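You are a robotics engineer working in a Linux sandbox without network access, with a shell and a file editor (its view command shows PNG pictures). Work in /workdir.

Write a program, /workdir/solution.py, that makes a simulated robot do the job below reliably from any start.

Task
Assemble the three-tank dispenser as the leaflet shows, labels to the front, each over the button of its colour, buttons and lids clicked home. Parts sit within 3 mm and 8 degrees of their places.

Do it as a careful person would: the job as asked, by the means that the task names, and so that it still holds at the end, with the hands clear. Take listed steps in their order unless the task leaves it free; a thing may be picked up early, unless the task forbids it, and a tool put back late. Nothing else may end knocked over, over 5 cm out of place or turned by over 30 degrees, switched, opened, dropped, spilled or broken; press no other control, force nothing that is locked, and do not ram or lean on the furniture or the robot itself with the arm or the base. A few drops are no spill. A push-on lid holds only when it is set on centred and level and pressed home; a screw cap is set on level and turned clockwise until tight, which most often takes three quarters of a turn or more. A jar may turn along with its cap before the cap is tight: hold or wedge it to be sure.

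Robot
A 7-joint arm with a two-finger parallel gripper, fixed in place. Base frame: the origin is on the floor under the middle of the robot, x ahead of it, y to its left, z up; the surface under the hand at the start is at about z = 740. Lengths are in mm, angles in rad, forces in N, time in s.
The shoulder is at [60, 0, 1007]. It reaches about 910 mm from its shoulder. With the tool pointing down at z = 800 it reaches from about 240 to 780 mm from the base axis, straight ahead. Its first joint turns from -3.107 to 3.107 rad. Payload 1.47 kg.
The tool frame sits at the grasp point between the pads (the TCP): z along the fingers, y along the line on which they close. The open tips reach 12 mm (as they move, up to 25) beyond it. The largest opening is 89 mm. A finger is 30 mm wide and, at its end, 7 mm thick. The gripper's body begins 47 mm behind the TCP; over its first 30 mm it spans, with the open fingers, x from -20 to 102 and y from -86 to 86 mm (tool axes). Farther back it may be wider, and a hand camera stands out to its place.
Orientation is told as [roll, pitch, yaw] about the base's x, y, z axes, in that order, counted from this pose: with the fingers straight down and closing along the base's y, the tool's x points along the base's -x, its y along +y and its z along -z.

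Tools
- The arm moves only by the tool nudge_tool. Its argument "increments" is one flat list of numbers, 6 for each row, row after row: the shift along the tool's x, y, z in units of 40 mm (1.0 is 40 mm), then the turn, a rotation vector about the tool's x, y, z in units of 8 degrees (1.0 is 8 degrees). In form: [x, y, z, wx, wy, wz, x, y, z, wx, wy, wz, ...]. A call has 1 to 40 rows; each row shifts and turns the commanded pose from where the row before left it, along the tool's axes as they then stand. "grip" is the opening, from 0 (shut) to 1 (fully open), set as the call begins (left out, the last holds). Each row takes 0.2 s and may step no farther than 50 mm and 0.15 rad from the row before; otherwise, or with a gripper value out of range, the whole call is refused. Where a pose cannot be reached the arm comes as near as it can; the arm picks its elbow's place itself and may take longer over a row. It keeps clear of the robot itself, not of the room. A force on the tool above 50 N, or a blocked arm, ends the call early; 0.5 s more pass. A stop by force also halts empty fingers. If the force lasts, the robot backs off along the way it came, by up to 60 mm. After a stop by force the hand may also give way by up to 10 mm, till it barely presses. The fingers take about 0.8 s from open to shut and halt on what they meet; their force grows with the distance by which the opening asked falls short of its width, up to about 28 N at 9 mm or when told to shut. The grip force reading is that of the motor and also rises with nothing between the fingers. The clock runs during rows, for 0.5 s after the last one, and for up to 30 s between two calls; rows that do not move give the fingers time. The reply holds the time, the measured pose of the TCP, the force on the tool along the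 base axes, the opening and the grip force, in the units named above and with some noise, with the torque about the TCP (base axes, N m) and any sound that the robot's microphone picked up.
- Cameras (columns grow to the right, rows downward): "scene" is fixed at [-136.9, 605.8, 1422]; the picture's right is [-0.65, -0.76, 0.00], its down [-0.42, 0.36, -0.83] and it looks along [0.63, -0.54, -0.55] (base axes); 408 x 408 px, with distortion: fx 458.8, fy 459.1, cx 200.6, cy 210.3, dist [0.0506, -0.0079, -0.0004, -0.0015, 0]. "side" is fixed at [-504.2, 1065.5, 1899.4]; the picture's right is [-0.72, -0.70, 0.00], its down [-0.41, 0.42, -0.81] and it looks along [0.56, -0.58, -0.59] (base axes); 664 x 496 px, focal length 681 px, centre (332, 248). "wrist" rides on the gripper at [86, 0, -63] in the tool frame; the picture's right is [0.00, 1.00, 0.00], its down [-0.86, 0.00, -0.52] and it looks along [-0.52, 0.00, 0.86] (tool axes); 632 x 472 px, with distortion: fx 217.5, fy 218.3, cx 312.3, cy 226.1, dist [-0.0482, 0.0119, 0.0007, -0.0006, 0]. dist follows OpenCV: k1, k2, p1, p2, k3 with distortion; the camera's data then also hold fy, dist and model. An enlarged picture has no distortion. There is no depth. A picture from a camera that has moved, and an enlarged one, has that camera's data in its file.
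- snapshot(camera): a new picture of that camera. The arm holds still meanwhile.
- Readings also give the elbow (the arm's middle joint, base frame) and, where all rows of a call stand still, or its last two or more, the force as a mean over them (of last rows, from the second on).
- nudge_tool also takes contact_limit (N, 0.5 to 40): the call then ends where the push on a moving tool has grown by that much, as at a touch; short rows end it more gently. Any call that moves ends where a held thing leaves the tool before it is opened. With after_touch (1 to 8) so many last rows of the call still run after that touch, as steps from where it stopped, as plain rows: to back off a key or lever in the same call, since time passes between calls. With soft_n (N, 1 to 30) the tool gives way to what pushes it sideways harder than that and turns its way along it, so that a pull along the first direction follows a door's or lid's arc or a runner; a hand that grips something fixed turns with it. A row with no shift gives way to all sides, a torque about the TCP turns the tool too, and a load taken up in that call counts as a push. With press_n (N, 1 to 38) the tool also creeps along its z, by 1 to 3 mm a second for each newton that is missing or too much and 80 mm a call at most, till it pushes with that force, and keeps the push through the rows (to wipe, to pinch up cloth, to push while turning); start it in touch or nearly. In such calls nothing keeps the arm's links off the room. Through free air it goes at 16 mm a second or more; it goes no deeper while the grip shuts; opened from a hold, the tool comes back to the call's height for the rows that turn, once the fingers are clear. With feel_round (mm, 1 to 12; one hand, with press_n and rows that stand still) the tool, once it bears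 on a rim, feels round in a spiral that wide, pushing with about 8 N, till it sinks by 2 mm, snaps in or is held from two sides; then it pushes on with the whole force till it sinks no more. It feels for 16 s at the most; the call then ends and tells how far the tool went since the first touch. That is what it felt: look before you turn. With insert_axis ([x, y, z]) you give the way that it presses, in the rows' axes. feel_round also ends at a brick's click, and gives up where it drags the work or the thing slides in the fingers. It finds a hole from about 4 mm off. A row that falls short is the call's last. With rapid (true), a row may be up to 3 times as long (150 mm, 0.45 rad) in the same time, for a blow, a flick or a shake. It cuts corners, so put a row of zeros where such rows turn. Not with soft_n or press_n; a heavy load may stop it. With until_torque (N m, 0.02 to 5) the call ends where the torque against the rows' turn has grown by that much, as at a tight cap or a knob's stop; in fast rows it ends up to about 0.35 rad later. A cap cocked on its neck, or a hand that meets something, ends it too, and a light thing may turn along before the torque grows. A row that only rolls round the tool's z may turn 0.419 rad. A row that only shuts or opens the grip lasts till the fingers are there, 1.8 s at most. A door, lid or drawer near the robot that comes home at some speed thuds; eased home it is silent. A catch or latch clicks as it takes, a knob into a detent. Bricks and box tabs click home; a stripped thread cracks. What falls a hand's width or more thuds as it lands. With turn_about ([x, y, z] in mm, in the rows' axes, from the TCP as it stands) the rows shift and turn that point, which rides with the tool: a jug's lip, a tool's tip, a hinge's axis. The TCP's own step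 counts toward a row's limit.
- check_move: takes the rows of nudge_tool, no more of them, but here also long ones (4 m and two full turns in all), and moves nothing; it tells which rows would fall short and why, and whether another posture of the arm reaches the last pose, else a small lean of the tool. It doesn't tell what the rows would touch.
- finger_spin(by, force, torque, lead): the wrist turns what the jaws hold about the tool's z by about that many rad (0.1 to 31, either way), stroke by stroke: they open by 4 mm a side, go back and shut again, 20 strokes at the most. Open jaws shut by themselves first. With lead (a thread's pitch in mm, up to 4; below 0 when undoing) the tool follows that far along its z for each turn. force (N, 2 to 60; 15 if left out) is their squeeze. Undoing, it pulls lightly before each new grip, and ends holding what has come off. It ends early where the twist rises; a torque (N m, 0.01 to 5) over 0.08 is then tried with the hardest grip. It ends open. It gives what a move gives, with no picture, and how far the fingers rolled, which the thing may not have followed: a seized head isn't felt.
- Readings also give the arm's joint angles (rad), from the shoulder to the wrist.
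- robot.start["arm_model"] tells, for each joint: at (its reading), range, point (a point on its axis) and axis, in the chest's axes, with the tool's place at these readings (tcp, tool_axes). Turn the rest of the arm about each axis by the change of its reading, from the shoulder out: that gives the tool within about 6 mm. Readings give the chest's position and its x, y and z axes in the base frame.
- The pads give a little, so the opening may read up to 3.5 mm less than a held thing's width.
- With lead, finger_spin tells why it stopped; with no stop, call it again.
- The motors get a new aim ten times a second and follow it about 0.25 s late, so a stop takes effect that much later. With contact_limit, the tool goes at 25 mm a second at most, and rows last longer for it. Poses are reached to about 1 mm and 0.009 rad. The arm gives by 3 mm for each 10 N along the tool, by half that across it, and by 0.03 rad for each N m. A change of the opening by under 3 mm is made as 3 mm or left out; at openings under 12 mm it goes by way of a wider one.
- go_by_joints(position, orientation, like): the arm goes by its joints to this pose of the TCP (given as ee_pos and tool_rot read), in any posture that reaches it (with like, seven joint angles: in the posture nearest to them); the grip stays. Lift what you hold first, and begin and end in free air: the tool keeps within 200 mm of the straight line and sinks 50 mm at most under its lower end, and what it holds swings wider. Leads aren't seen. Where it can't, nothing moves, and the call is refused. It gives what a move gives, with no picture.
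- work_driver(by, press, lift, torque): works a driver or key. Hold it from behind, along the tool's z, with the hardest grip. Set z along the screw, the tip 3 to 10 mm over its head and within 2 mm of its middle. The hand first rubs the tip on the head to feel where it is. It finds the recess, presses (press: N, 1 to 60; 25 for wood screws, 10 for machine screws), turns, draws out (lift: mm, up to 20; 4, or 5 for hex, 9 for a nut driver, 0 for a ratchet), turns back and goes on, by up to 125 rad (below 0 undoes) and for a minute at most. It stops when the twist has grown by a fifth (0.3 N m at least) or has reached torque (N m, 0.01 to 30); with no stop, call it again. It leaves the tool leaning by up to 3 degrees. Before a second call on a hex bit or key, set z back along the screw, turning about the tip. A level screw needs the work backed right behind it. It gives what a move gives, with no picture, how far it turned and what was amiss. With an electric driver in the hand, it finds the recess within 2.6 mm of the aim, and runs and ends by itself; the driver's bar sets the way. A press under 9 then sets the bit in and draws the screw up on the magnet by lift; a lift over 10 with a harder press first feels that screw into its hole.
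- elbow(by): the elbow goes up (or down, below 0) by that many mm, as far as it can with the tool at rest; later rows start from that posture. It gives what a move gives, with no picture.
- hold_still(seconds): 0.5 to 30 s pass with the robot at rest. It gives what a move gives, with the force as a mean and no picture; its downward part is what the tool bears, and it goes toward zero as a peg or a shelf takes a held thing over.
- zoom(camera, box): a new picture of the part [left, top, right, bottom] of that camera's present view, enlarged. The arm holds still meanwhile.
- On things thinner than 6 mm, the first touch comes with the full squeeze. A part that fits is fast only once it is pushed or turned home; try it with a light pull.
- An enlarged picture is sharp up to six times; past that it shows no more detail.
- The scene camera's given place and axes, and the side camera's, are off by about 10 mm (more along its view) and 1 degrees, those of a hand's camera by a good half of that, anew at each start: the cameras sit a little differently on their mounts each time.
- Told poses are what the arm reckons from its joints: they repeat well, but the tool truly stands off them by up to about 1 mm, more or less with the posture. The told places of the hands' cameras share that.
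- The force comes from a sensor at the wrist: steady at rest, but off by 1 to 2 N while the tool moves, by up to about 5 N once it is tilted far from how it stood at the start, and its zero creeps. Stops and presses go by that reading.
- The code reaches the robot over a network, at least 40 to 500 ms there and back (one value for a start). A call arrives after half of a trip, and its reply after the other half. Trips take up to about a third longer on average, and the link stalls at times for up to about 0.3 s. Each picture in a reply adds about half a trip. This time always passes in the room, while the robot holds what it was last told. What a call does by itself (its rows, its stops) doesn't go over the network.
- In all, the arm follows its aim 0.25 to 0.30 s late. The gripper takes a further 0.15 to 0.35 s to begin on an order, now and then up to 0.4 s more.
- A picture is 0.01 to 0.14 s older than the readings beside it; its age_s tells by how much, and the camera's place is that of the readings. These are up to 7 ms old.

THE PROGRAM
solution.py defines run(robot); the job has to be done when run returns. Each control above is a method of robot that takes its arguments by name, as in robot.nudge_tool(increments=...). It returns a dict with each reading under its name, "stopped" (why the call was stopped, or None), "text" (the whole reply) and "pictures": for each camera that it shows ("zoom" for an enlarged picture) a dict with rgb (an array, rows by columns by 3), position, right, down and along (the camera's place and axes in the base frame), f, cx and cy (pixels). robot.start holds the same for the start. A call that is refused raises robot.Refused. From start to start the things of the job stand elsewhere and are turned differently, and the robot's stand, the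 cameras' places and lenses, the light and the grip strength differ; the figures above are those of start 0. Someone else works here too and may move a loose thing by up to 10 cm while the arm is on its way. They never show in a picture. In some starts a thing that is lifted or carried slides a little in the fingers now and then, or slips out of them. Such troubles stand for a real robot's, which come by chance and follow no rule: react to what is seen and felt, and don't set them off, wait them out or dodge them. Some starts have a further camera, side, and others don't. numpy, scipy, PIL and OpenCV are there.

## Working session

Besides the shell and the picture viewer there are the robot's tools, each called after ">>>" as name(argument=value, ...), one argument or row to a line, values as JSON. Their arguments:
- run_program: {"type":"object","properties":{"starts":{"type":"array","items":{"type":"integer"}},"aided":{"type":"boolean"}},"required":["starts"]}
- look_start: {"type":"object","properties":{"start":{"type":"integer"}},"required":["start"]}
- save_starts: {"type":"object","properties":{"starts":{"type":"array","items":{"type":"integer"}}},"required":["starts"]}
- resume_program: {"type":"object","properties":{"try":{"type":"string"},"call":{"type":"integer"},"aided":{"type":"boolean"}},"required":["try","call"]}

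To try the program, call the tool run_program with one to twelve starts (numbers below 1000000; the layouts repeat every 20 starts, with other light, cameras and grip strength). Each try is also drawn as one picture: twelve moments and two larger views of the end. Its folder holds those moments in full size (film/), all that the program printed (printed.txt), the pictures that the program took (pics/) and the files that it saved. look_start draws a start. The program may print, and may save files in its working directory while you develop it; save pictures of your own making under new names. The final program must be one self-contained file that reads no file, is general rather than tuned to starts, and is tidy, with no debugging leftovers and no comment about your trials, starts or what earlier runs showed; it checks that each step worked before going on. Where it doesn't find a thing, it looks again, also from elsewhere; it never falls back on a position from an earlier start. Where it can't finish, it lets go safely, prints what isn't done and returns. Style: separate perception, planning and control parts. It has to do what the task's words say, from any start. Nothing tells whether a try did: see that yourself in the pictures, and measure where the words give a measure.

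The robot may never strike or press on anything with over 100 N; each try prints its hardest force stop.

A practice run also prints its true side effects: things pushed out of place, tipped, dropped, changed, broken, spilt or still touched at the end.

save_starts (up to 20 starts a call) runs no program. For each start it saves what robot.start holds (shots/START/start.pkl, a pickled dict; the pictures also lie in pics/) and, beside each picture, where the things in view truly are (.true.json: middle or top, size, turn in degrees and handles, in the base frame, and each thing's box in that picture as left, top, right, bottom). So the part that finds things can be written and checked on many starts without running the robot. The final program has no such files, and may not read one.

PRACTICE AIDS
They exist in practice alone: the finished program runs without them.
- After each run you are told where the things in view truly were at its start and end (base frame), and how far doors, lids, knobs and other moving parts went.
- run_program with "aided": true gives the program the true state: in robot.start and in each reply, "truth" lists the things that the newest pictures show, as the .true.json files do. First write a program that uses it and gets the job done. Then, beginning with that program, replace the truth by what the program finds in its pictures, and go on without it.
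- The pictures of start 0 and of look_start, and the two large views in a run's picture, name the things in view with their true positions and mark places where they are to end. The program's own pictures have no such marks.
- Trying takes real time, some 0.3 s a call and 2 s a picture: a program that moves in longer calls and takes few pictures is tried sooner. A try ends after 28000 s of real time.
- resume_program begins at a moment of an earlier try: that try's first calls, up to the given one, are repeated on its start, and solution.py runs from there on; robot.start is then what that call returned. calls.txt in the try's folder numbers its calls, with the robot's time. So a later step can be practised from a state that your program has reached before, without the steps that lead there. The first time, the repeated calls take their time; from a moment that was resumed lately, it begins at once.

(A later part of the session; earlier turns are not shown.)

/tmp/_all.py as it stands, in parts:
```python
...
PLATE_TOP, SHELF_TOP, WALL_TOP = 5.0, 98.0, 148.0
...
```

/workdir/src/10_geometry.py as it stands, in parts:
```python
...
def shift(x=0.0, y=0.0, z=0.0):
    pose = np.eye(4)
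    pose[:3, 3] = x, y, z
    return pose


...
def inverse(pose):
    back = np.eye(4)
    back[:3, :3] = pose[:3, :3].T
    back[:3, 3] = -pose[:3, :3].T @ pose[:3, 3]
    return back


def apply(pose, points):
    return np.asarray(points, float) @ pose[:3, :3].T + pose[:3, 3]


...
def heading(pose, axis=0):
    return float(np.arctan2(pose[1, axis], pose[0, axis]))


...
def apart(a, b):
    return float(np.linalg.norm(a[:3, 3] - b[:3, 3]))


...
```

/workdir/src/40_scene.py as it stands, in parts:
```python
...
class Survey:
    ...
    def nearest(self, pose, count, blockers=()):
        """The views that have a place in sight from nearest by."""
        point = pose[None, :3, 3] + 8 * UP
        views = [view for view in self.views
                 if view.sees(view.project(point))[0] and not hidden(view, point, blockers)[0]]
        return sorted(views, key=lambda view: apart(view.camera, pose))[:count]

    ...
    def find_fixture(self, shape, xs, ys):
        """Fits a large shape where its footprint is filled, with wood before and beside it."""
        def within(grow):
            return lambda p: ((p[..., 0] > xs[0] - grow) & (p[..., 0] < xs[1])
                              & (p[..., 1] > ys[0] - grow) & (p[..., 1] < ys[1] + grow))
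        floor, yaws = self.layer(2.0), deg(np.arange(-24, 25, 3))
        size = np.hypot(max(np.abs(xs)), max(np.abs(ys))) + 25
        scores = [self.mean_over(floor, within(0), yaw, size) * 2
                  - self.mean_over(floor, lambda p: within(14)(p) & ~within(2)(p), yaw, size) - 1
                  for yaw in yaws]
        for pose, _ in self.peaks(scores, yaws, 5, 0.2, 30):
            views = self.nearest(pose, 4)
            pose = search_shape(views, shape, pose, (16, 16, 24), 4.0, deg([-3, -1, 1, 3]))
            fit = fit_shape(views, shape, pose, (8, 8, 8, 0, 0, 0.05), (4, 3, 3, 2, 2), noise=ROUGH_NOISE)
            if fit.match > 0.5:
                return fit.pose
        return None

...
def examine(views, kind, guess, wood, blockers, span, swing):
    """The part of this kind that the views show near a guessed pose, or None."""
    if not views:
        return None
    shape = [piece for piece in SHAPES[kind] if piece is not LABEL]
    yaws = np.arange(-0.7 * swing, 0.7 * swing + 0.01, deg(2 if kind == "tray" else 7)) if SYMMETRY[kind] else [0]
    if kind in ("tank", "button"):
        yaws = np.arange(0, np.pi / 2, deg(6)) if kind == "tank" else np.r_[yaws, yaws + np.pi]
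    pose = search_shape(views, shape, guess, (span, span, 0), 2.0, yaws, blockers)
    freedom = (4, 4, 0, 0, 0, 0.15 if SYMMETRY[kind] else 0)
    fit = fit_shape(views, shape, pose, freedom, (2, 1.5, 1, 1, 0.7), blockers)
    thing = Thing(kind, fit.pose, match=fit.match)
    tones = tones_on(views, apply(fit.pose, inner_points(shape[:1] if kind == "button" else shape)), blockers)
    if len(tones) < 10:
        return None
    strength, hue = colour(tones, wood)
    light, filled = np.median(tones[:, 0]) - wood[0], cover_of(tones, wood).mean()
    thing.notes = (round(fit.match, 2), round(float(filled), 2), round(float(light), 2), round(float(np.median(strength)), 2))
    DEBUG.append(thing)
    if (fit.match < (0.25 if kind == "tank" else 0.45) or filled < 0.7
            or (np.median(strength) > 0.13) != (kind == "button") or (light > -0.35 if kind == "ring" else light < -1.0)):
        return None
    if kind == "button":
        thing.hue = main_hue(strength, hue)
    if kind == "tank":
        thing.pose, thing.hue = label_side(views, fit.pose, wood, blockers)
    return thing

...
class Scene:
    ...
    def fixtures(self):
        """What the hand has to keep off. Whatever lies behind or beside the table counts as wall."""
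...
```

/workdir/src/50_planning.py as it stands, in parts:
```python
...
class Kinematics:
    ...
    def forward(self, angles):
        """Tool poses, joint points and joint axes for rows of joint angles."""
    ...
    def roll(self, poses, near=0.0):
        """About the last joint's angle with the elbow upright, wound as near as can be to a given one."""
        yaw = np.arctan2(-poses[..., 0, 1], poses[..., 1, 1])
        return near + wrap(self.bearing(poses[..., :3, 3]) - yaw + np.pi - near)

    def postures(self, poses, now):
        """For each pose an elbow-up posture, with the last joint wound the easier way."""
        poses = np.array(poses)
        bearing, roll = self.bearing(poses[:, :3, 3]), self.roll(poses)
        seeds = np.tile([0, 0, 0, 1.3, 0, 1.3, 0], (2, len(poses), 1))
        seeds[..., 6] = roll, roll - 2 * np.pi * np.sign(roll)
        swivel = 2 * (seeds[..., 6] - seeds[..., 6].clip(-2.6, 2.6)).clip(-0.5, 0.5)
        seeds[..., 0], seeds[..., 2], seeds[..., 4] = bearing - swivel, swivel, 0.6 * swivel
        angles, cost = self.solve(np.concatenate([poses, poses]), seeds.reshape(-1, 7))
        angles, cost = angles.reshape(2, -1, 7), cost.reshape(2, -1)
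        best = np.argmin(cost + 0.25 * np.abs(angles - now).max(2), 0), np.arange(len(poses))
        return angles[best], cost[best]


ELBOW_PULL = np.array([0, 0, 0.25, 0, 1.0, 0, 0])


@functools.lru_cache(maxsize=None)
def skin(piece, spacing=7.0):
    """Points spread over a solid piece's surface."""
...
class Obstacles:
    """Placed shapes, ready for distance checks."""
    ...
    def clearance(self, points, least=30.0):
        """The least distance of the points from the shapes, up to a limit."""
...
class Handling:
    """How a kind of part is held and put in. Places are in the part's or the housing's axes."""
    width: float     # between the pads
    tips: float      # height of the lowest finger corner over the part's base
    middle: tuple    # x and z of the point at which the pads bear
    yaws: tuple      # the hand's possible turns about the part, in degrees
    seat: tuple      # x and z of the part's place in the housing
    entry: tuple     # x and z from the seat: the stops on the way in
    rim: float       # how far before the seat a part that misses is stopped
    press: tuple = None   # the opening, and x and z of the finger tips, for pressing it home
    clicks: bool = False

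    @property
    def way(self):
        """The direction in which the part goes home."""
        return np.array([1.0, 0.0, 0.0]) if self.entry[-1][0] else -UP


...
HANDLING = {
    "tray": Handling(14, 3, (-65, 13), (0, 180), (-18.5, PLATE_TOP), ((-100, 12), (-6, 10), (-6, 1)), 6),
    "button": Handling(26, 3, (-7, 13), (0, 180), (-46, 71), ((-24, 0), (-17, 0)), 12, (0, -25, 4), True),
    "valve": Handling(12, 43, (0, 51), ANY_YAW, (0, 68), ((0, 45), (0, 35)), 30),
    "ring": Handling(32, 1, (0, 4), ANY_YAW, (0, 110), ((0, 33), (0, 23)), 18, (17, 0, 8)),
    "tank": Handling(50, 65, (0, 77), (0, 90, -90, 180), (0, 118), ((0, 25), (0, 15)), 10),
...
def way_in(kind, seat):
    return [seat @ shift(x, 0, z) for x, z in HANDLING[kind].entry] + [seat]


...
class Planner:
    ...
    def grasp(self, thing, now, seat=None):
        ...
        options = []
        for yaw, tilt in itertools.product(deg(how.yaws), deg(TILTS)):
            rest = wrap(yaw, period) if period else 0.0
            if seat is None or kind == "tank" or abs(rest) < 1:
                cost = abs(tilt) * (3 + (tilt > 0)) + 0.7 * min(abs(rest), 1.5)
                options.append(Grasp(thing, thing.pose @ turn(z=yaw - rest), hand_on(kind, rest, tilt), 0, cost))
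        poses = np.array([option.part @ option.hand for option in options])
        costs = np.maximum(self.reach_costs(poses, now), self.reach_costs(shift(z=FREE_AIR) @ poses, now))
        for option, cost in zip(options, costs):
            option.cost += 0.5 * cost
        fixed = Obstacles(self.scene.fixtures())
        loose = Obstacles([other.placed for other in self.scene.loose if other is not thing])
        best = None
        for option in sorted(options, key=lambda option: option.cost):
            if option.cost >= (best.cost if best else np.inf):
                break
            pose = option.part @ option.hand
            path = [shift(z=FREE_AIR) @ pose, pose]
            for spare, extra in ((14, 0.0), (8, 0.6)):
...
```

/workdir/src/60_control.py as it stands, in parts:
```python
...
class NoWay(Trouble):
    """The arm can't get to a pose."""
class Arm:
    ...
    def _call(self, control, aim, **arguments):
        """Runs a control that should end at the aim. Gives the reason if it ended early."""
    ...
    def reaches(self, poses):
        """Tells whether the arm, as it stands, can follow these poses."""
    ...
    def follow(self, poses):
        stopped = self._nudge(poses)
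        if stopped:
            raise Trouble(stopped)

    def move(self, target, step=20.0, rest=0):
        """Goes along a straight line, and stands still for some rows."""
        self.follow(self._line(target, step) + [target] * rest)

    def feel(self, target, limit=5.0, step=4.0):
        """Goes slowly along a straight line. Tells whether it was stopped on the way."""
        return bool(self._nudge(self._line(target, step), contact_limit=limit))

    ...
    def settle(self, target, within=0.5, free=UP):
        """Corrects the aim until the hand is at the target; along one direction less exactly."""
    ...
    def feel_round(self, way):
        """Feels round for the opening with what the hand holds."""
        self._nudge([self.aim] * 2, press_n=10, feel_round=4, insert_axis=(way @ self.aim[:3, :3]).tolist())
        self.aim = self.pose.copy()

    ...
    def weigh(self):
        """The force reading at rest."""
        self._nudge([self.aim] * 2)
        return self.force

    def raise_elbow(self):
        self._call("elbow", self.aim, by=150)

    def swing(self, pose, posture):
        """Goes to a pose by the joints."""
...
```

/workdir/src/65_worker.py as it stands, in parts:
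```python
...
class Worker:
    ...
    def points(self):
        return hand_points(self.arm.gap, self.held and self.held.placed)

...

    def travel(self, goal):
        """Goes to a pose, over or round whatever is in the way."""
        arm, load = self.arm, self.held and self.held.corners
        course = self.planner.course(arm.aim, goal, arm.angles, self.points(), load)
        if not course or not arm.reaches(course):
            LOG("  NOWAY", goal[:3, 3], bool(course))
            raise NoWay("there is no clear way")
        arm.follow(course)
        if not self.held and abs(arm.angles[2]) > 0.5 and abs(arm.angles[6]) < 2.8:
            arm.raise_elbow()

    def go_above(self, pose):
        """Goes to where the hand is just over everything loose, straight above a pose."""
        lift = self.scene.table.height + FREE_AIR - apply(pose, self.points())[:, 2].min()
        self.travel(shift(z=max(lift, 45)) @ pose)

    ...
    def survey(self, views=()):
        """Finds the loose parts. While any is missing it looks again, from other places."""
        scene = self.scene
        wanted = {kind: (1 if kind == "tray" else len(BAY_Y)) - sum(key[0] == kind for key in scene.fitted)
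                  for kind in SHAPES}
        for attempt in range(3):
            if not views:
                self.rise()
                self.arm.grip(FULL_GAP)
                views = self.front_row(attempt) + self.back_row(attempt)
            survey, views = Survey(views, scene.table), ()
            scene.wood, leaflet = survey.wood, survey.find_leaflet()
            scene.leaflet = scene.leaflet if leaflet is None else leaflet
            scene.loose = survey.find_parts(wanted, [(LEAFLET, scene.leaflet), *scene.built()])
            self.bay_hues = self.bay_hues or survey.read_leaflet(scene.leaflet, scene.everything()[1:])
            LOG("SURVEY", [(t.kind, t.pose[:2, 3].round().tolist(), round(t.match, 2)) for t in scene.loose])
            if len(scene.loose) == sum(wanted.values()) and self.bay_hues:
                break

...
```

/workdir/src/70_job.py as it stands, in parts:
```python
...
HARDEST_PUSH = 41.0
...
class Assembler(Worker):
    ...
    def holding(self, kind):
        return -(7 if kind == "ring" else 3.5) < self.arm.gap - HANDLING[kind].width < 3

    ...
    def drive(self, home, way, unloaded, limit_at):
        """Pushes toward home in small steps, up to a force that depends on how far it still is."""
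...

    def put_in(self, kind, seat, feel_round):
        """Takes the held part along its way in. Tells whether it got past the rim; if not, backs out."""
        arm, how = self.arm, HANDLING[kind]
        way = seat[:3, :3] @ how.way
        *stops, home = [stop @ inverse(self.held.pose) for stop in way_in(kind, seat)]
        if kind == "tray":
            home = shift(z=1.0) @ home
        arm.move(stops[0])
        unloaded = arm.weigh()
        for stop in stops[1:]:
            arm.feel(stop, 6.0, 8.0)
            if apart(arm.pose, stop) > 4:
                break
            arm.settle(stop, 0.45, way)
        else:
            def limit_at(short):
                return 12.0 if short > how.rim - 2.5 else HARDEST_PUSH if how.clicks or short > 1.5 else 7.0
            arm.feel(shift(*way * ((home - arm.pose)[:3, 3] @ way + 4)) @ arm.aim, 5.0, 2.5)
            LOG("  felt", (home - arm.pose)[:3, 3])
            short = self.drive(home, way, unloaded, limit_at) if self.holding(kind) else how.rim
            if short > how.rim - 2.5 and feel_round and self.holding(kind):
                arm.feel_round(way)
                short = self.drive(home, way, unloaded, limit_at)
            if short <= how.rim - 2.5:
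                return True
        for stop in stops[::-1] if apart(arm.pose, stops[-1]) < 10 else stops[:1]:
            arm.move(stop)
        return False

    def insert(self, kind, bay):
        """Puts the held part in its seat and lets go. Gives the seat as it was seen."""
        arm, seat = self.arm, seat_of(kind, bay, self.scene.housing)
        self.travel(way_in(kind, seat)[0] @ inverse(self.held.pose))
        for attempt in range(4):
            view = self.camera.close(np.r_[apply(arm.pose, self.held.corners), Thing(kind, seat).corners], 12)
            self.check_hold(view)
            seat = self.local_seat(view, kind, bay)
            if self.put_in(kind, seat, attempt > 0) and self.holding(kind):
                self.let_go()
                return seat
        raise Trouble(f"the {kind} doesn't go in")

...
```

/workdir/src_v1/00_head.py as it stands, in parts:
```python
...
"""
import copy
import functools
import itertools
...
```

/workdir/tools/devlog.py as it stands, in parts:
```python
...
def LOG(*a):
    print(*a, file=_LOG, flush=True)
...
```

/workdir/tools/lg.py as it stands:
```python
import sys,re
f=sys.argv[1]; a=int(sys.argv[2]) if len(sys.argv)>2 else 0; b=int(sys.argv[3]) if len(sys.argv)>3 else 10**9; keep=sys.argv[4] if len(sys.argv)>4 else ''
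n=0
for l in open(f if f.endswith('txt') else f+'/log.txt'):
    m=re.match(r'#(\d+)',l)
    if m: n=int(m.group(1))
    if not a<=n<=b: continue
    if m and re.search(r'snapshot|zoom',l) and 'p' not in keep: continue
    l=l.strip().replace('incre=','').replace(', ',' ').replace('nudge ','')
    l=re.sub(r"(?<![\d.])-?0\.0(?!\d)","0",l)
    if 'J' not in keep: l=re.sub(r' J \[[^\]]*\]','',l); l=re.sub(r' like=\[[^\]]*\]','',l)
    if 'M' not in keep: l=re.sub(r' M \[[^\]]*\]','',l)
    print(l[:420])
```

```bash
cd /workdir && python3 - <<'E'
p='src/60_control.py'; s=open(p).read()
s=s.replace('''    def raise_elbow(self):
        self._call("elbow", self.aim, by=150)

''','')
open(p,'w').write(s)

p='src/65_worker.py'; s=open(p).read()
i=s.index('    def travel(self'); j=s.index('    def go_above')
s=s[:i]+'''    def glide(self, goal):
        """Goes to a pose, over or round whatever is in the way. Tells whether there was a way."""
        arm = self.arm
        course = self.planner.course(arm.aim, goal, arm.angles, self.points(), self.held and self.held.corners)
        if not course or not arm.reaches(course):
            LOG("  NOWAY", goal[:3, 3], bool(course))
            return False
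        arm.follow(course)
        return True

    def untangle(self):
        """Brings the arm back to its plain posture, at a place where that hardly moves the hand."""
        fixed = Obstacles(self.scene.fixtures())
        for posture in self.kinematics.plain_postures(heading(self.scene.table.axes), self.arm.angles):
            pose = self.kinematics.forward(posture[None])[0][0]
            if fixed.clearance(apply(pose, self.points()), 40.0) >= 40 and self.glide(pose):
                with contextlib.suppress(NoWay):
                    return self.arm.swing(pose, posture)
        return None

    def travel(self, goal):
        if not self.held and abs(self.arm.angles[2]) > 1.0 and apart(self.arm.pose, goal) > 170:
            self.untangle()
        if not self.glide(goal):
            raise NoWay("there is no clear way")

'''+s[j:]
open(p,'w').write(s)

p='src/00_head.py'; s=open(p).read()
s=s.replace("import copy\n","import contextlib\nimport copy\n")
open(p,'w').write(s)

p='src/50_planning.py'; s=open(p).read()
s=s.replace('''        return angles[best], cost[best]

''','''        return angles[best], cost[best]

    def plain_postures(self, bearing, now):
        """Postures with the upper arm and the tool upright, high over the table."""
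        return [np.array([bearing + aside, 0, 0, bend, 0, np.pi - bend, np.clip(now[6], -1.6, 1.6)])
                for bend in (1.85, 1.5) for aside in (0.35, 0.6, 0.0, 0.85)]

''')
s=s.replace('''        for option, cost in zip(options, costs):
            option.cost += 0.5 * cost
''','''        if seat is not None:
            homes = np.array([seat @ option.hand for option in options])
            costs += 0.25 * np.abs(self.kinematics.roll(poses) - self.kinematics.roll(homes))
        for option, cost in zip(options, costs):
            option.cost += 0.5 * cost
''')
s=s.replace('''    entry: tuple     # x and z from the seat: the stops on the way in
''','''    entry: tuple     # x and z from the seat: the stops on the way in, of which the first two are free
''')
s=s.replace("(-18.5, PLATE_TOP), ((-100, 12), (-6, 10), (-6, 1)), 6)","(-19.6, PLATE_TOP), ((-100, 13), (-5, 12), (-5, 0)), 8)")
s=s.replace('"""The direction in which the part goes home."""','"""The direction in which the part goes home at last."""')
open(p,'w').write(s)

p='src/40_scene.py'; s=open(p).read()
s=s.replace('''            views = self.nearest(pose, 4)
            pose = search''','''            views = self.nearest(pose, 4)
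            if not views:
                continue
            pose = search''')
open(p,'w').write(s)

p='src/70_job.py'; s=open(p).read()
i=s.index('    def put_in(self'); j=s.index('    def insert(self')
s=s[:i]+'''    def put_in(self, kind, seat, feel_round):
        """Takes the held part along its way in. Tells whether it got past the rim; if not, backs out."""
        arm, how = self.arm, HANDLING[kind]
        hover, *stops = [stop @ inverse(self.held.pose) for stop in way_in(kind, seat)]

        def limit_at(short):
            return 12.0 if short > how.rim - 2.5 else HARDEST_PUSH if how.clicks or short > 2 else 7.0
        arm.move(hover)
        unloaded = arm.weigh()
        arm.feel(stops[0], 6.0, 8.0)
        if apart(arm.pose, stops[0]) < 4:
            for start, end in zip(stops, stops[1:]):
                way = (end - start)[:3, 3] / apart(start, end)
                if start is stops[0]:
                    arm.settle(start, 0.45, way)
                arm.feel(shift(*way * (apart(start, end) + 4)) @ arm.aim, 5.0, 2.5)
                LOG("  felt", (end - arm.pose)[:3, 3])
                short = self.drive(end, way, unloaded, limit_at) if self.holding(kind) else np.inf
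                if short > how.rim - 2.5 and feel_round and self.holding(kind):
                    arm.feel_round(way)
                    short = self.drive(end, way, unloaded, limit_at)
                if short > how.rim - 2.5:
                    break
            else:
                return True
            arm.move(stops[0])
        arm.move(hover)
        return False

'''+s[j:]
open(p,'w').write(s)
p='src/65_worker.py'; s=open(p).read()
s=s.replace("round(t.match, 2)) for t in scene.loose])","round(float(t.match), 2)) for t in scene.loose])")
open(p,'w').write(s)
p='src/40_scene.py'; s=open(p).read()
s=s.replace("thing.notes = (round(fit.match, 2),","thing.notes = (round(float(fit.match), 2),")
open(p,'w').write(s)
E
tools/build.sh tools/devlog.py; cat > tools/sum.py <<'E'
import re,sys
for r in sys.argv[1:]:
    L=open(r+'/log.txt').read().split('\n'); print('##',r,L[-2][:60],'swings',sum('go_by' in l for l in L),'surveys',sum(l.startswith('SURVEY') for l in L))
    step=''
    for l in L:
        if l.startswith('====='): step=l[6:]
        if re.search(r'REFUSED|^TROUBLE|^  check|NOWAY|NOTPLACED|^  gone|CRASH|Error|heard:thud|stops so far',l): print('  ',step,'|',(l if not l.startswith('#') else l[:6]+' '+l[-130:])[:230])
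E
```

```text
(no output)
```

>>> run_program(
  starts=[0,5,2],
  aided=true,
)

```text
start 0: the program ran to its end; ended at 2285 s after 1409 calls; force stops 0; side effects: none; picture: runs/018_start0/film.png
truly, at the start (base frame, mm): drip tray middle [389.0, 252.0, 752.0], turned -90.0 degrees; valve middle [565.0, -281.0, 770.0], turned -42.0 degrees; seal ring middle [609.0, 182.0, 744.0], turned -131.0 degrees; green label tank middle [624.0, 259.0, 785.0], turned -110.0 degrees; valve middle [444.0, -61.0, 770.0], turned -110.0 degrees; seal ring middle [650.0, 98.0, 744.0], turned -12.0 degrees; yellow label tank middle [508.0, 134.0, 785.0], turned -65.0 degrees; valve middle [359.0, -106.0, 770.0], turned 175.0 degrees; seal ring middle [433.0, 106.0, 744.0], turned 165.0 degrees; pink label tank middle [541.0, 374.0, 785.0], turned -121.0 degrees; green push button middle [387.0, -326.0, 753.0], turned -69.0 degrees; tank lid middle [385.0, -176.0, 752.0], turned -136.0 degrees; yellow push button middle [443.0, -314.0, 753.0], turned -86.0 degrees; tank lid middle [492.0, -243.0, 752.0], turned -107.0 degrees; pink push button middle [422.0, -248.0, 753.0], turned -103.0 degrees; tank lid middle [439.0, -430.0, 752.0], turned 105.0 degrees
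truly, at the end (base frame, mm): drip tray middle [516.0, -56.0, 757.0], turned -90.0 degrees; valve middle [550.0, 24.0, 838.0], turned 11.0 degrees; seal ring middle [551.0, -54.0, 854.0], turned 124.0 degrees; green label tank middle [551.0, 25.0, 903.0], turned -91.0 degrees; valve middle [550.0, -135.0, 838.0], turned 101.0 degrees; seal ring middle [550.0, 24.0, 854.0], turned 93.0 degrees; yellow label tank middle [508.0, 134.0, 785.0], turned -65.0 degrees; valve middle [551.0, -55.0, 838.0], turned 33.0 degrees; seal ring middle [551.0, -54.0, 862.0], turned 164.0 degrees; pink label tank middle [541.0, 374.0, 785.0], turned -121.0 degrees; green push button middle [510.0, 25.0, 824.0], turned -90.0 degrees; tank lid middle [385.0, -176.0, 752.0], turned -136.0 degrees; yellow push button middle [510.0, -55.0, 824.0], turned -90.0 degrees; tank lid middle [492.0, -243.0, 752.0], turned -107.0 degrees; pink push button middle [510.0, -135.0, 824.0], turned -90.0 degrees; tank lid middle [551.0, 25.0, 954.0], turned 180.0 degrees
Not done: middle ring, right ring, middle tank, right tank, middle lid, right lid

start 5: the program ran to its end; ended at 943 s after 648 calls; force stops 0; side effects: none; picture: runs/018_start5/film.png
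truly, at the start (base frame, mm): drip tray middle [441.0, 337.0, 752.0], turned 74.0 degrees; valve middle [404.0, 5.0, 770.0], turned 71.0 degrees; seal ring middle [685.0, 2.0, 744.0], turned -43.0 degrees; green label tank middle [675.0, 193.0, 785.0], turned -72.0 degrees; valve middle [540.0, -266.0, 770.0], turned 160.0 degrees; seal ring middle [653.0, 76.0, 744.0], turned 38.0 degrees; yellow label tank middle [589.0, 194.0, 785.0], turned -104.0 degrees; valve middle [666.0, -146.0, 770.0], turned 92.0 degrees; seal ring middle [397.0, 90.0, 744.0], turned -59.0 degrees; pink label tank middle [572.0, 384.0, 785.0], turned -12.0 degrees; green push button middle [415.0, -314.0, 753.0], turned -118.0 degrees; tank lid middle [363.0, -181.0, 752.0], turned -81.0 degrees; yellow push button middle [392.0, -390.0, 753.0], turned -81.0 degrees; tank lid middle [510.0, -353.0, 752.0], turned -17.0 degrees; pink push button middle [333.0, -252.0, 753.0], turned -96.0 degrees; tank lid middle [410.0, -467.0, 752.0], turned -48.0 degrees
truly, at the end (base frame, mm): drip tray middle [516.0, -55.0, 757.0], turned -90.0 degrees; valve middle [550.0, -56.0, 838.0], turned 79.0 degrees; seal ring middle [550.0, -135.0, 854.0], turned -103.0 degrees; green label tank middle [550.0, 24.0, 903.0], turned -89.0 degrees; valve middle [550.0, 24.0, 838.0], turned -148.0 degrees; seal ring middle [550.0, 25.0, 854.0], turned 78.0 degrees; yellow label tank middle [551.0, -55.0, 903.0], turned -90.0 degrees; valve middle [550.0, -135.0, 838.0], turned 49.0 degrees; seal ring middle [550.0, -56.0, 854.0], turned -104.0 degrees; pink label tank middle [551.0, -135.0, 903.0], turned -90.0 degrees; green push button middle [510.0, 25.0, 824.0], turned -90.0 degrees; tank lid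 middle [550.0, 24.0, 954.0], turned 1.0 degrees; yellow push button middle [510.0, -55.0, 824.0], turned -90.0 degrees; tank lid middle [551.0, -135.0, 954.0], turned 0.0 degrees; pink push button middle [510.0, -135.0, 824.0], turned -90.0 degrees; tank lid middle [551.0, -55.0, 954.0], turned -90.0 degrees
The dispenser is assembled.

start 2: the program ran to its end; ended at 2597 s after 1631 calls; force stops 0; side effects: none; picture: runs/018_start2/film.png
truly, at the start (base frame, mm): drip tray middle [307.0, 252.0, 752.0], turned -59.0 degrees; valve middle [315.0, -27.0, 770.0], turned 100.0 degrees; seal ring middle [577.0, -86.0, 744.0], turned 58.0 degrees; green label tank middle [584.0, 242.0, 785.0], turned -65.0 degrees; valve middle [570.0, -169.0, 770.0], turned -135.0 degrees; seal ring middle [588.0, 92.0, 744.0], turned -34.0 degrees; yellow label tank middle [500.0, 160.0, 785.0], turned -101.0 degrees; valve middle [442.0, -432.0, 770.0], turned 145.0 degrees; seal ring middle [562.0, 28.0, 744.0], turned 58.0 degrees; pink label tank middle [519.0, 337.0, 785.0], turned 105.0 degrees; green push button middle [252.0, -317.0, 753.0], turned -89.0 degrees; tank lid middle [345.0, -246.0, 752.0], turned -162.0 degrees; yellow push button middle [242.0, -372.0, 753.0], turned -103.0 degrees; tank lid middle [431.0, -336.0, 752.0], turned -80.0 degrees; pink push button middle [311.0, -310.0, 753.0], turned -94.0 degrees; tank lid middle [337.0, -374.0, 752.0], turned -76.0 degrees
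truly, at the end (base frame, mm): drip tray middle [416.0, -57.0, 761.0], turned -90.0 degrees; valve middle [450.0, 25.0, 838.0], turned 169.0 degrees; seal ring middle [450.0, 26.0, 854.0], turned 115.0 degrees; green label tank middle [584.0, 242.0, 785.0], turned -65.0 degrees; valve middle [450.0, -135.0, 838.0], turned -166.0 degrees; seal ring middle [588.0, 92.0, 744.0], turned -34.0 degrees; yellow label tank middle [500.0, 160.0, 785.0], turned -101.0 degrees; valve middle [450.0, -55.0, 838.0], turned 159.0 degrees; seal ring middle [450.0, 26.0, 862.0], turned 115.0 degrees; pink label tank middle [519.0, 337.0, 785.0], turned 105.0 degrees; green push button middle [428.0, 158.0, 756.0], turned -117.0 degrees; tank lid middle [345.0, -246.0, 752.0], turned -162.0 degrees; yellow push button middle [410.0, -55.0, 824.0], turned -90.0 degrees; tank lid middle [431.0, -336.0, 752.0], turned -80.0 degrees; pink push button middle [410.0, -135.0, 824.0], turned -90.0 degrees; tank lid middle [337.0, -374.0, 752.0], turned -76.0 degrees
Not done: left ring, middle ring, right ring, left tank, middle tank, right tank, left lid, middle lid, right lid
```

```bash
cd /workdir; python3 tools/sum.py runs/018_start{0,5,2} | cut -c1-200 | head -90
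```

```text
## runs/018_start0 END real 1860 cpu 284 swings 36 surveys 25
   ring 1 | TROUBLE ring 1 stopped in row 3: the held thing left the tool; the commanded pose is now the measured one
   ring 1 | TROUBLE ring 1 stopped in row 3: the held thing left the tool; the commanded pose is now the measured one
   ring 1 | TROUBLE ring 1 no ring is in sight
   ring 1 | TROUBLE ring 1 no ring is in sight
   ring 2 | TROUBLE ring 2 no ring is in sight
   ring 2 | TROUBLE ring 2 no ring is in sight
   ring 2 | TROUBLE ring 2 no ring is in sight
   ring 2 | TROUBLE ring 2 no ring is in sight
## runs/018_start5 END real 861 cpu 43 swings 9 surveys 1
## runs/018_start2 END real 2103 cpu 381 swings 34 surveys 34
   ring 0 | TROUBLE ring 0 stopped in row 4: the held thing left the tool; the commanded pose is now the measured one
   ring 0 | TROUBLE ring 0 stopped in row 1: the held thing left the tool; the commanded pose is now the measured one
   ring 0 |   check would fall short: row 4, 5, 6, 7, 8, 9, 10, 11, 12, 13, 14, 15, 16, 17, 18, 19, 20, 21, 22, 23, 24, 25, 26 (row 4: the arm is stretched; short by 52.0 mm and 0.0 rad; another postu
   ring 0 |   NOWAY [588.36  90.79 867.37] True
   ring 0 | TROUBLE ring 0 there is no clear way
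   ring 0 |   check would fall short: row 4, 5, 6, 7, 8, 9, 10, 11, 12, 13, 14, 15, 16, 17, 18, 19, 20, 21, 22, 23, 24, 25, 26 (row 4: the arm is stretched; short by 54.0 mm and 0.0 rad; another postu
   ring 0 |   NOWAY [588.53  90.55 867.37] True
   ring 0 | TROUBLE ring 0 there is no clear way
   ring 1 |   check would fall short: row 4, 5, 6, 7, 8, 9, 10, 11, 12, 13, 14, 15, 16, 17, 18, 19, 20, 21, 22, 23, 24, 25, 26 (row 4: the arm is stretched; short by 52.0 mm and 0.0 rad; another postu
   ring 1 |   NOWAY [588.32  90.67 867.37] True
   ring 1 | TROUBLE ring 1 there is no clear way
   ring 1 |   check would fall short: row 4, 5, 6, 7, 8, 9, 10, 11, 12, 13, 14, 15, 16, 17, 18, 19, 20, 21, 22, 23, 24, 25, 26 (row 4: the arm is stretched; short by 54.0 mm and 0.0 rad; another postu
   ring 1 |   NOWAY [588.47  90.74 867.37] True
   ring 1 | TROUBLE ring 1 there is no clear way
   ring 1 |   check would fall short: row 4, 5, 6, 7, 8, 9, 10, 11, 12, 13, 14, 15, 16, 17, 18, 19, 20, 21, 22, 23, 24, 25, 26 (row 4: the arm is stretched; short by 52.0 mm and 0.0 rad; another postu
   ring 1 |   NOWAY [588.36  90.85 867.37] True
   ring 1 | TROUBLE ring 1 there is no clear way
   ring 1 |   check would fall short: row 4, 5, 6, 7, 8, 9, 10, 11, 12, 13, 14, 15, 16, 17, 18, 19, 20, 21, 22, 23, 24, 25, 26 (row 4: the arm is stretched; short by 54.0 mm and 0.0 rad; another postu
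   ring 1 |   NOWAY [588.43  90.61 867.37] True
   ring 1 | TROUBLE ring 1 there is no clear way
   ring 2 |   check would fall short: row 4, 5, 6, 7, 8, 9, 10, 11, 12, 13, 14, 15, 16, 17, 18, 19, 20, 21, 22, 23, 24, 25, 26 (row 4: the arm is stretched; short by 52.0 mm and 0.0 rad; another postu
   ring 2 |   NOWAY [588.32  90.69 867.37] True
   ring 2 | TROUBLE ring 2 there is no clear way
   ring 2 |   check would fall short: row 4, 5, 6, 7, 8, 9, 10, 11, 12, 13, 14, 15, 16, 17, 18, 19, 20, 21, 22, 23, 24, 25, 26 (row 4: the arm is stretched; short by 52.0 mm and 0.0 rad; another postu
   ring 2 |   NOWAY [588.19  90.63 867.37] True
   ring 2 | TROUBLE ring 2 there is no clear way
   ring 2 |   check would fall short: row 4, 5, 6, 7, 8, 9, 10, 11, 12, 13, 14, 15, 16, 17, 18, 19, 20, 21, 22, 23, 24, 25, 26 (row 4: the arm is stretched; short by 49.0 mm and 0.0 rad; another postu
   ring 2 |   NOWAY [588.39  90.61 867.37] True
   ring 2 | TROUBLE ring 2 there is no clear way
   ring 2 |   check would fall short: row 4, 5, 6, 7, 8, 9, 10, 11, 12, 13, 14, 15, 16, 17, 18, 19, 20, 21, 22, 23, 24, 25, 26 (row 4: the arm is stretched; short by 52.0 mm and 0.0 rad; another postu
   ring 2 |   NOWAY [588.31  90.67 867.37] True
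   ring 2 | TROUBLE ring 2 there is no clear way
```

```bash
cd /workdir && for r in 0 2; do n=$(grep -m1 "left the tool" runs/018_start$r/log.txt | sed 's/#\([0-9]*\).*/\1/'); python3 tools/lg.py runs/018_start$r $((n-6)) $((n+1)) | cut -c1-190; done; echo; n=$(grep -n "===== ring 0" runs/018_start0/log.txt | head -1| cut -d: -f1); tail -n +$n runs/018_start0/log.txt | head -64 | tail -38 > /tmp/x.txt; python3 tools/lg.py /tmp/x.txt | cut -c1-150; grep -E "placed (tray|button)|=====|driven" runs/018_start2/log.txt | head -14
```

```text
#399 [1.2 0.1 3.0 0 0 0 3] -> 686.2 [551.2 -56.4 883.8] [0.1 -1.2 0.1] F [-5.15 0.79 38.32] gap 17.5 2.6
#400 [1.1 0.1 1.2 0 0 0 3] -> 687.7 [551.1 -56.4 883.8] [0.1 -1.5 0.1] F [-2.88 0.87 38.8] gap 18.0 2.5
#401 [0.7 0.1 1.0 0 0 0 3] -> 689.1 [551.0 -56.2 883.8] [0 -1.6 0] F [-2.25 0.25 39.78] gap 18.0 2.4
#402 [0.6 0 1.0 0 0 0 3] -> 690.6 [551.0 -56.3 883.9] [0 -1.7 0.1] F [-1.93 0.87 40.94] gap 18.0 2.9
#403 [-7.0 -0.6 -21.7 -0.1 -1.2 0 4] -> 692.2 [550.5 -56.3 884.0] [0.1 -1.6 0.1] F [1.05 -0.09 9.04] gap 16.8 0
#404 [-0.2 -0.1 -2.3 0 0 0 3] -> 693.6 [550.4 -56.2 884.0] [0 -1.6 0] F [1.64 -0.24 5.52] gap 16.8 0
#405 [-0.3 -0.1 -1.4 0 0 0 3] -> 695.2 [549.1 -56.0 883.8] [0.1 -1.2 0.1] F [-0.26 0.42 3.85] gap 16.8 0.1 stopped in row 3: the held thing left the tool; the commanded pose is
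TROUBLE ring 1 stopped in row 3: the held thing left the tool; the commanded pose is now the measured one
#406 [0 0 0 0 0 0 2] -> 696.4 [549.2 -56.0 883.8] [0.1 -1.3 0.1] F [0.33 0.37 0.21] gap 16.8 0.1
#342 [1.1 -0.2 3.0 0 0 0 3] -> 557.4 [450.9 24.1 883.0] [0 -0.3 -0.3] F [-4.05 -0.32 20.78] gap 17.2 0.4
#343 [0.9 -0.1 3.0 0 0 0 3] -> 558.8 [450.9 24.1 883.0] [0.1 -0.2 -0.3] F [-6.87 -0.42 26.94] gap 17.2 1.2
#344 [1.4 -0.1 3.0 0 0 0 3] -> 560.3 [450.8 24.1 883.0] [0.1 -0.4 -0.3] F [-6.93 -0.72 31.88] gap 17.6 1.7
#345 [1.4 -0.2 3.0 0 0 0 3] -> 561.8 [450.7 23.9 883.0] [0.2 -0.7 -0.3] F [-5.19 -0.39 36.02] gap 17.6 2.4
#346 [1.1 -0.1 2.0 0 0 0 3] -> 563.2 [450.6 24.1 883.0] [0.1 -0.8 -0.3] F [-5.49 -1.12 39.39] gap 18.1 2.7
#347 [1.1 -0.2 1.0 0 0 0 3] -> 564.7 [450.6 24.0 883.0] [0.2 -0.9 -0.3] F [-4.66 -0.58 40.92] gap 18.1 2.8
#348 [-6.9 0.7 -19.2 -0.2 -0.9 0 4] -> 566.7 [450.1 23.8 883.3] [0.1 -1.0 0] F [0.17 0.4 8.78] gap 16.8 0 stopped in row 4: the held thing left the tool; the commanded pose is
TROUBLE ring 0 stopped in row 4: the held thing left the tool; the commanded pose is now the measured one
#349 [0 0 0 0 0 0 2] -> 568.0 [450.4 23.8 883.3] [0.2 -1.1 0] F [0.08 -0.03 0.02] gap 16.8 0

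#327 [0 0 3.0 0 0 0 3] -> 571.1 [549.3 24.1 884.3] [0.3 0.4 -0.1] F [1.14 0.4 0.05] gap 32.0 28.0
#328 [-0.1 0 3.0 0 0 0 3] -> 572.6 [549.5 24.0 881.0] [0.3 0.4 -0.1] F [1.17 0.18 0.03] gap 32.0 27.6
#329 [-0.1 0 3.0 0 0 0 3] -> 574.0 [549.6 24.0 878.1] [0.3 0.4 -0.1] F [1.13 -0.07 0.18] gap 32.0 28.0
#330 [-0.1 -0.1 3.0 0 0 0 3] -> 575.4 [549.8 24.1 877.1] [0.2 0.3 -0.1] F [-0.24 -0.07 3.56] gap 32.0 27.8
#331 [0.1 0 1.4 0 0 0 3] -> 576.9 [549.9 24.2 877.1] [0.1 0.3 -0.1] F [-0.26 -0.85 5.2] gap 32.0 28.1
#332 [0.2 -0.2 1.0 0 0 0 3] -> 578.3 [549.9 24.3 877.1] [0.1 0.2 0] F [0.22 0.09 6.54] gap 32.0 27.9
#333 [0.1 0 1.0 0 0 0 3] -> 579.8 [549.9 24.3 877.1] [0.1 0.2 -0.1] F [-0.85 0.04 8.44] gap 32.0 27.7
#334 [0.4 0 -2.2 0 0 0 3] -> 581.2 [550.0 24.2 877.1] [0.1 0.1 -0.1] F [0.88 0.14 4.91] gap 32.0 27.7
#335 [-0.1 0 -1.3 0 0 0 3] -> 582.7 [549.8 24.2 877.1] [0.2 0.2 -0.1] F [1.43 0.12 3.02] gap 32.0 28.1
driven: short -1.4 force 8.7 clicks 0 side [-0.3   0.57  1.42]
#336 [0 0 0 0 0 0 1] grip=0.46 -> 584.1 [548.5 24.2 875.2] [0.1 0.9 0] F [0.94 0.13 1.11] gap 40.8 0.1
#337 [0.2 0.1 -30.0 0 0 0 2] -> 585.4 [549.0 24.0 905.3] [0.1 0.8 0] F [0.7 0 -0.3] gap 40.8 0
#338 [0 0 0 0 0 0 1] grip=0.19 -> 586.8 [548.9 24.0 905.3] [0.1 0.8 0] F [0.69 0.13 -0.22] gap 16.8 0.1
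#339 [-1.3 0 0.9 0.3 -0.4 -0.2 1] -> 587.9 [550.1 24.1 903.9] [0.2 0.1 0.5] F [0.9 0.4 -0.1] gap 16.8 0.1
#340 [0 0 0 0 0 0 2] -> 589.1 [550.2 24.1 904.0] [0.2 0.1 0.5] F [0.78 0.34 -0.16] gap 16.8 0
#341 [0 0 25.0 0 0 0 11] conta=5.0 -> 592.2 [550.7 24.2 883.9] [0.1 0.1 0.5] F [0.7 0.1 -0.1] gap 16.8 0 stopped in row 11: the force on the tool chan
#342 [0 -0.1 3.0 0 0 0 3] -> 593.6 [551.0 23.8 883.8] [0.1 -0.1 0.5] F [0.24 0.72 4.7] gap 16.8 0
#343 [0.1 0.1 3.0 0 0 0 3] -> 595.1 [551.0 23.8 883.8] [0.1 -0.2 0.5] F [-1.38 0.15 9.84] gap 16.8 0
#344 [0.4 0 3.0 0 0 0 3] -> 596.5 [551.2 23.8 883.8] [0.1 -0.2 0.5] F [-3.81 -0.05 15.22] gap 16.8 0.1
#345 [0.9 -0.1 2.1 0 0 0 3] -> 598.0 [551.2 23.9 883.8] [0.1 -0.3 0.5] F [-2.95 -0.02 17.75] gap 17.2 0.1
#346 [0.7 -0.1 1.0 0 0 0 3] -> 599.4 [551.2 24.2 883.7] [-0.1 -0.3 0.4] F [-2.13 -0.49 18.87] gap 17.2 0.9
#347 [0.6 -0.2 1.0 0 0 0 3] -> 600.9 [551.2 24.2 883.8] [-0.1 -0.4 0.4] F [-1.62 0.08 20.18] gap 17.2 0
#348 [-2.6 0.3 -10.4 0.2 -0.4 0.1 3] -> 602.3 [551.2 24.0 883.8] [0 -0.3 0.4] F [1.22 0.03 4.95] gap 16.8 0.1
#349 [-0.1 -0.1 -1.3 0 0 0 3] -> 603.7 [550.8 24.0 883.8] [0 -0.3 0.4] F [1.41 0.03 3.11] gap 16.8 0
driven: short 0.4 force 20.3 clicks 0 side [-0.22  0.42 -0.35]
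#350 [0 0.3 -22.0 -0.1 0.3 0.4 2] -> 605.0 [549.8 24.3 904.4] [-0.1 0 -0.1] F [0.2 0.2 -0.2] gap 16.8 0.1
#352 [24.4 0 -49.1 0 -8.0 0.1 4] -> 608.2 [524.9 24.6 952.6] [-0.3 -7.8 -0.2] F [0.5 0 -0.4] gap 16.8 0.1
seat 0.84 394 [-0.47  0.09 -0.33 -0.    0.    0.  ]
placed ring 0.74 230 [-0.66 -0.55  0.35  0.22 -0.15  0.04]
===== ring 1
PICK ring [611.26 182.11 740.64] cost 0.34 gap 46 [611.26 182.11 766.19   0.    -0.   104.9 ]
#355 [76.4 105.2 -85.1 4.8 8.0 68.2 12] -> 614.0 [510.2 163.6 1033.1] [-0.1 0.1 -68.6] F [0.5 0 -0.3] gap 16.8 0.1
#356 go_by posit=[510.51 163.21 1033.25] orien=[0 0 -1.19] -> 616.8 [510.6 163.1 1033.1] [-0.1 -0.3 -68.6] F [0.5 0.1 -0.2] gap 16.8 0
#358 [61.7 12.2 152.6 0 0 186.7 28] -> 623.6 [611.0 182.5 880.0] [0.1 0 105.1] F [0.4 0.1 -0.2] gap 16.8 0.1
#359 [0 0 0 0 0 0 1] grip=0.52 -> 625.2 [610.9 182.5 880.1] [0.1 0 105.1] F [0.44 0.22 -0.2] gap 46.0 0
#361 [0 0 69.4 0 0 0 9] conta=6.0 -> 629.3 [611.0 182.0 810.8] [0.1 0 105.1] F [0.6 0.3 0.1] gap 46.0 0.1
===== tray 1
  driven: short 2.0 force 19.0 clicks 0 side [-1.05  0.61 -1.97]
  driven: short 0.8 force 7.0 clicks 0 side [ 0.85  0.6  -2.87]
  placed tray 0.76 291 [ 1.35 -0.75  0.34 -1.    0.72  0.55]
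===== button 0
  driven: short 8.5 force 13.7 clicks 0 side [ 8.54 -0.32 -0.07]
  driven: short -4.0 force 0.0 clicks 0 side [-4.04  0.05  0.42]
  placed button 0.4 83 [-1.87 -0.24 -0.01  0.88  0.04 -0.34]
===== button 1
  driven: short -1.0 force 20.7 clicks 1 side [-0.96  0.1   0.21]
  placed button 0.99 82 [-0.12  0.04 -0.18  0.    0.32 -0.07]
===== button 2
  driven: short -0.8 force 30.3 clicks 1 side [-0.76  0.25 -0.07]
  placed button 1.0 82 [-0.32 -0.04  0.23  0.13  0.18 -0.02]
```

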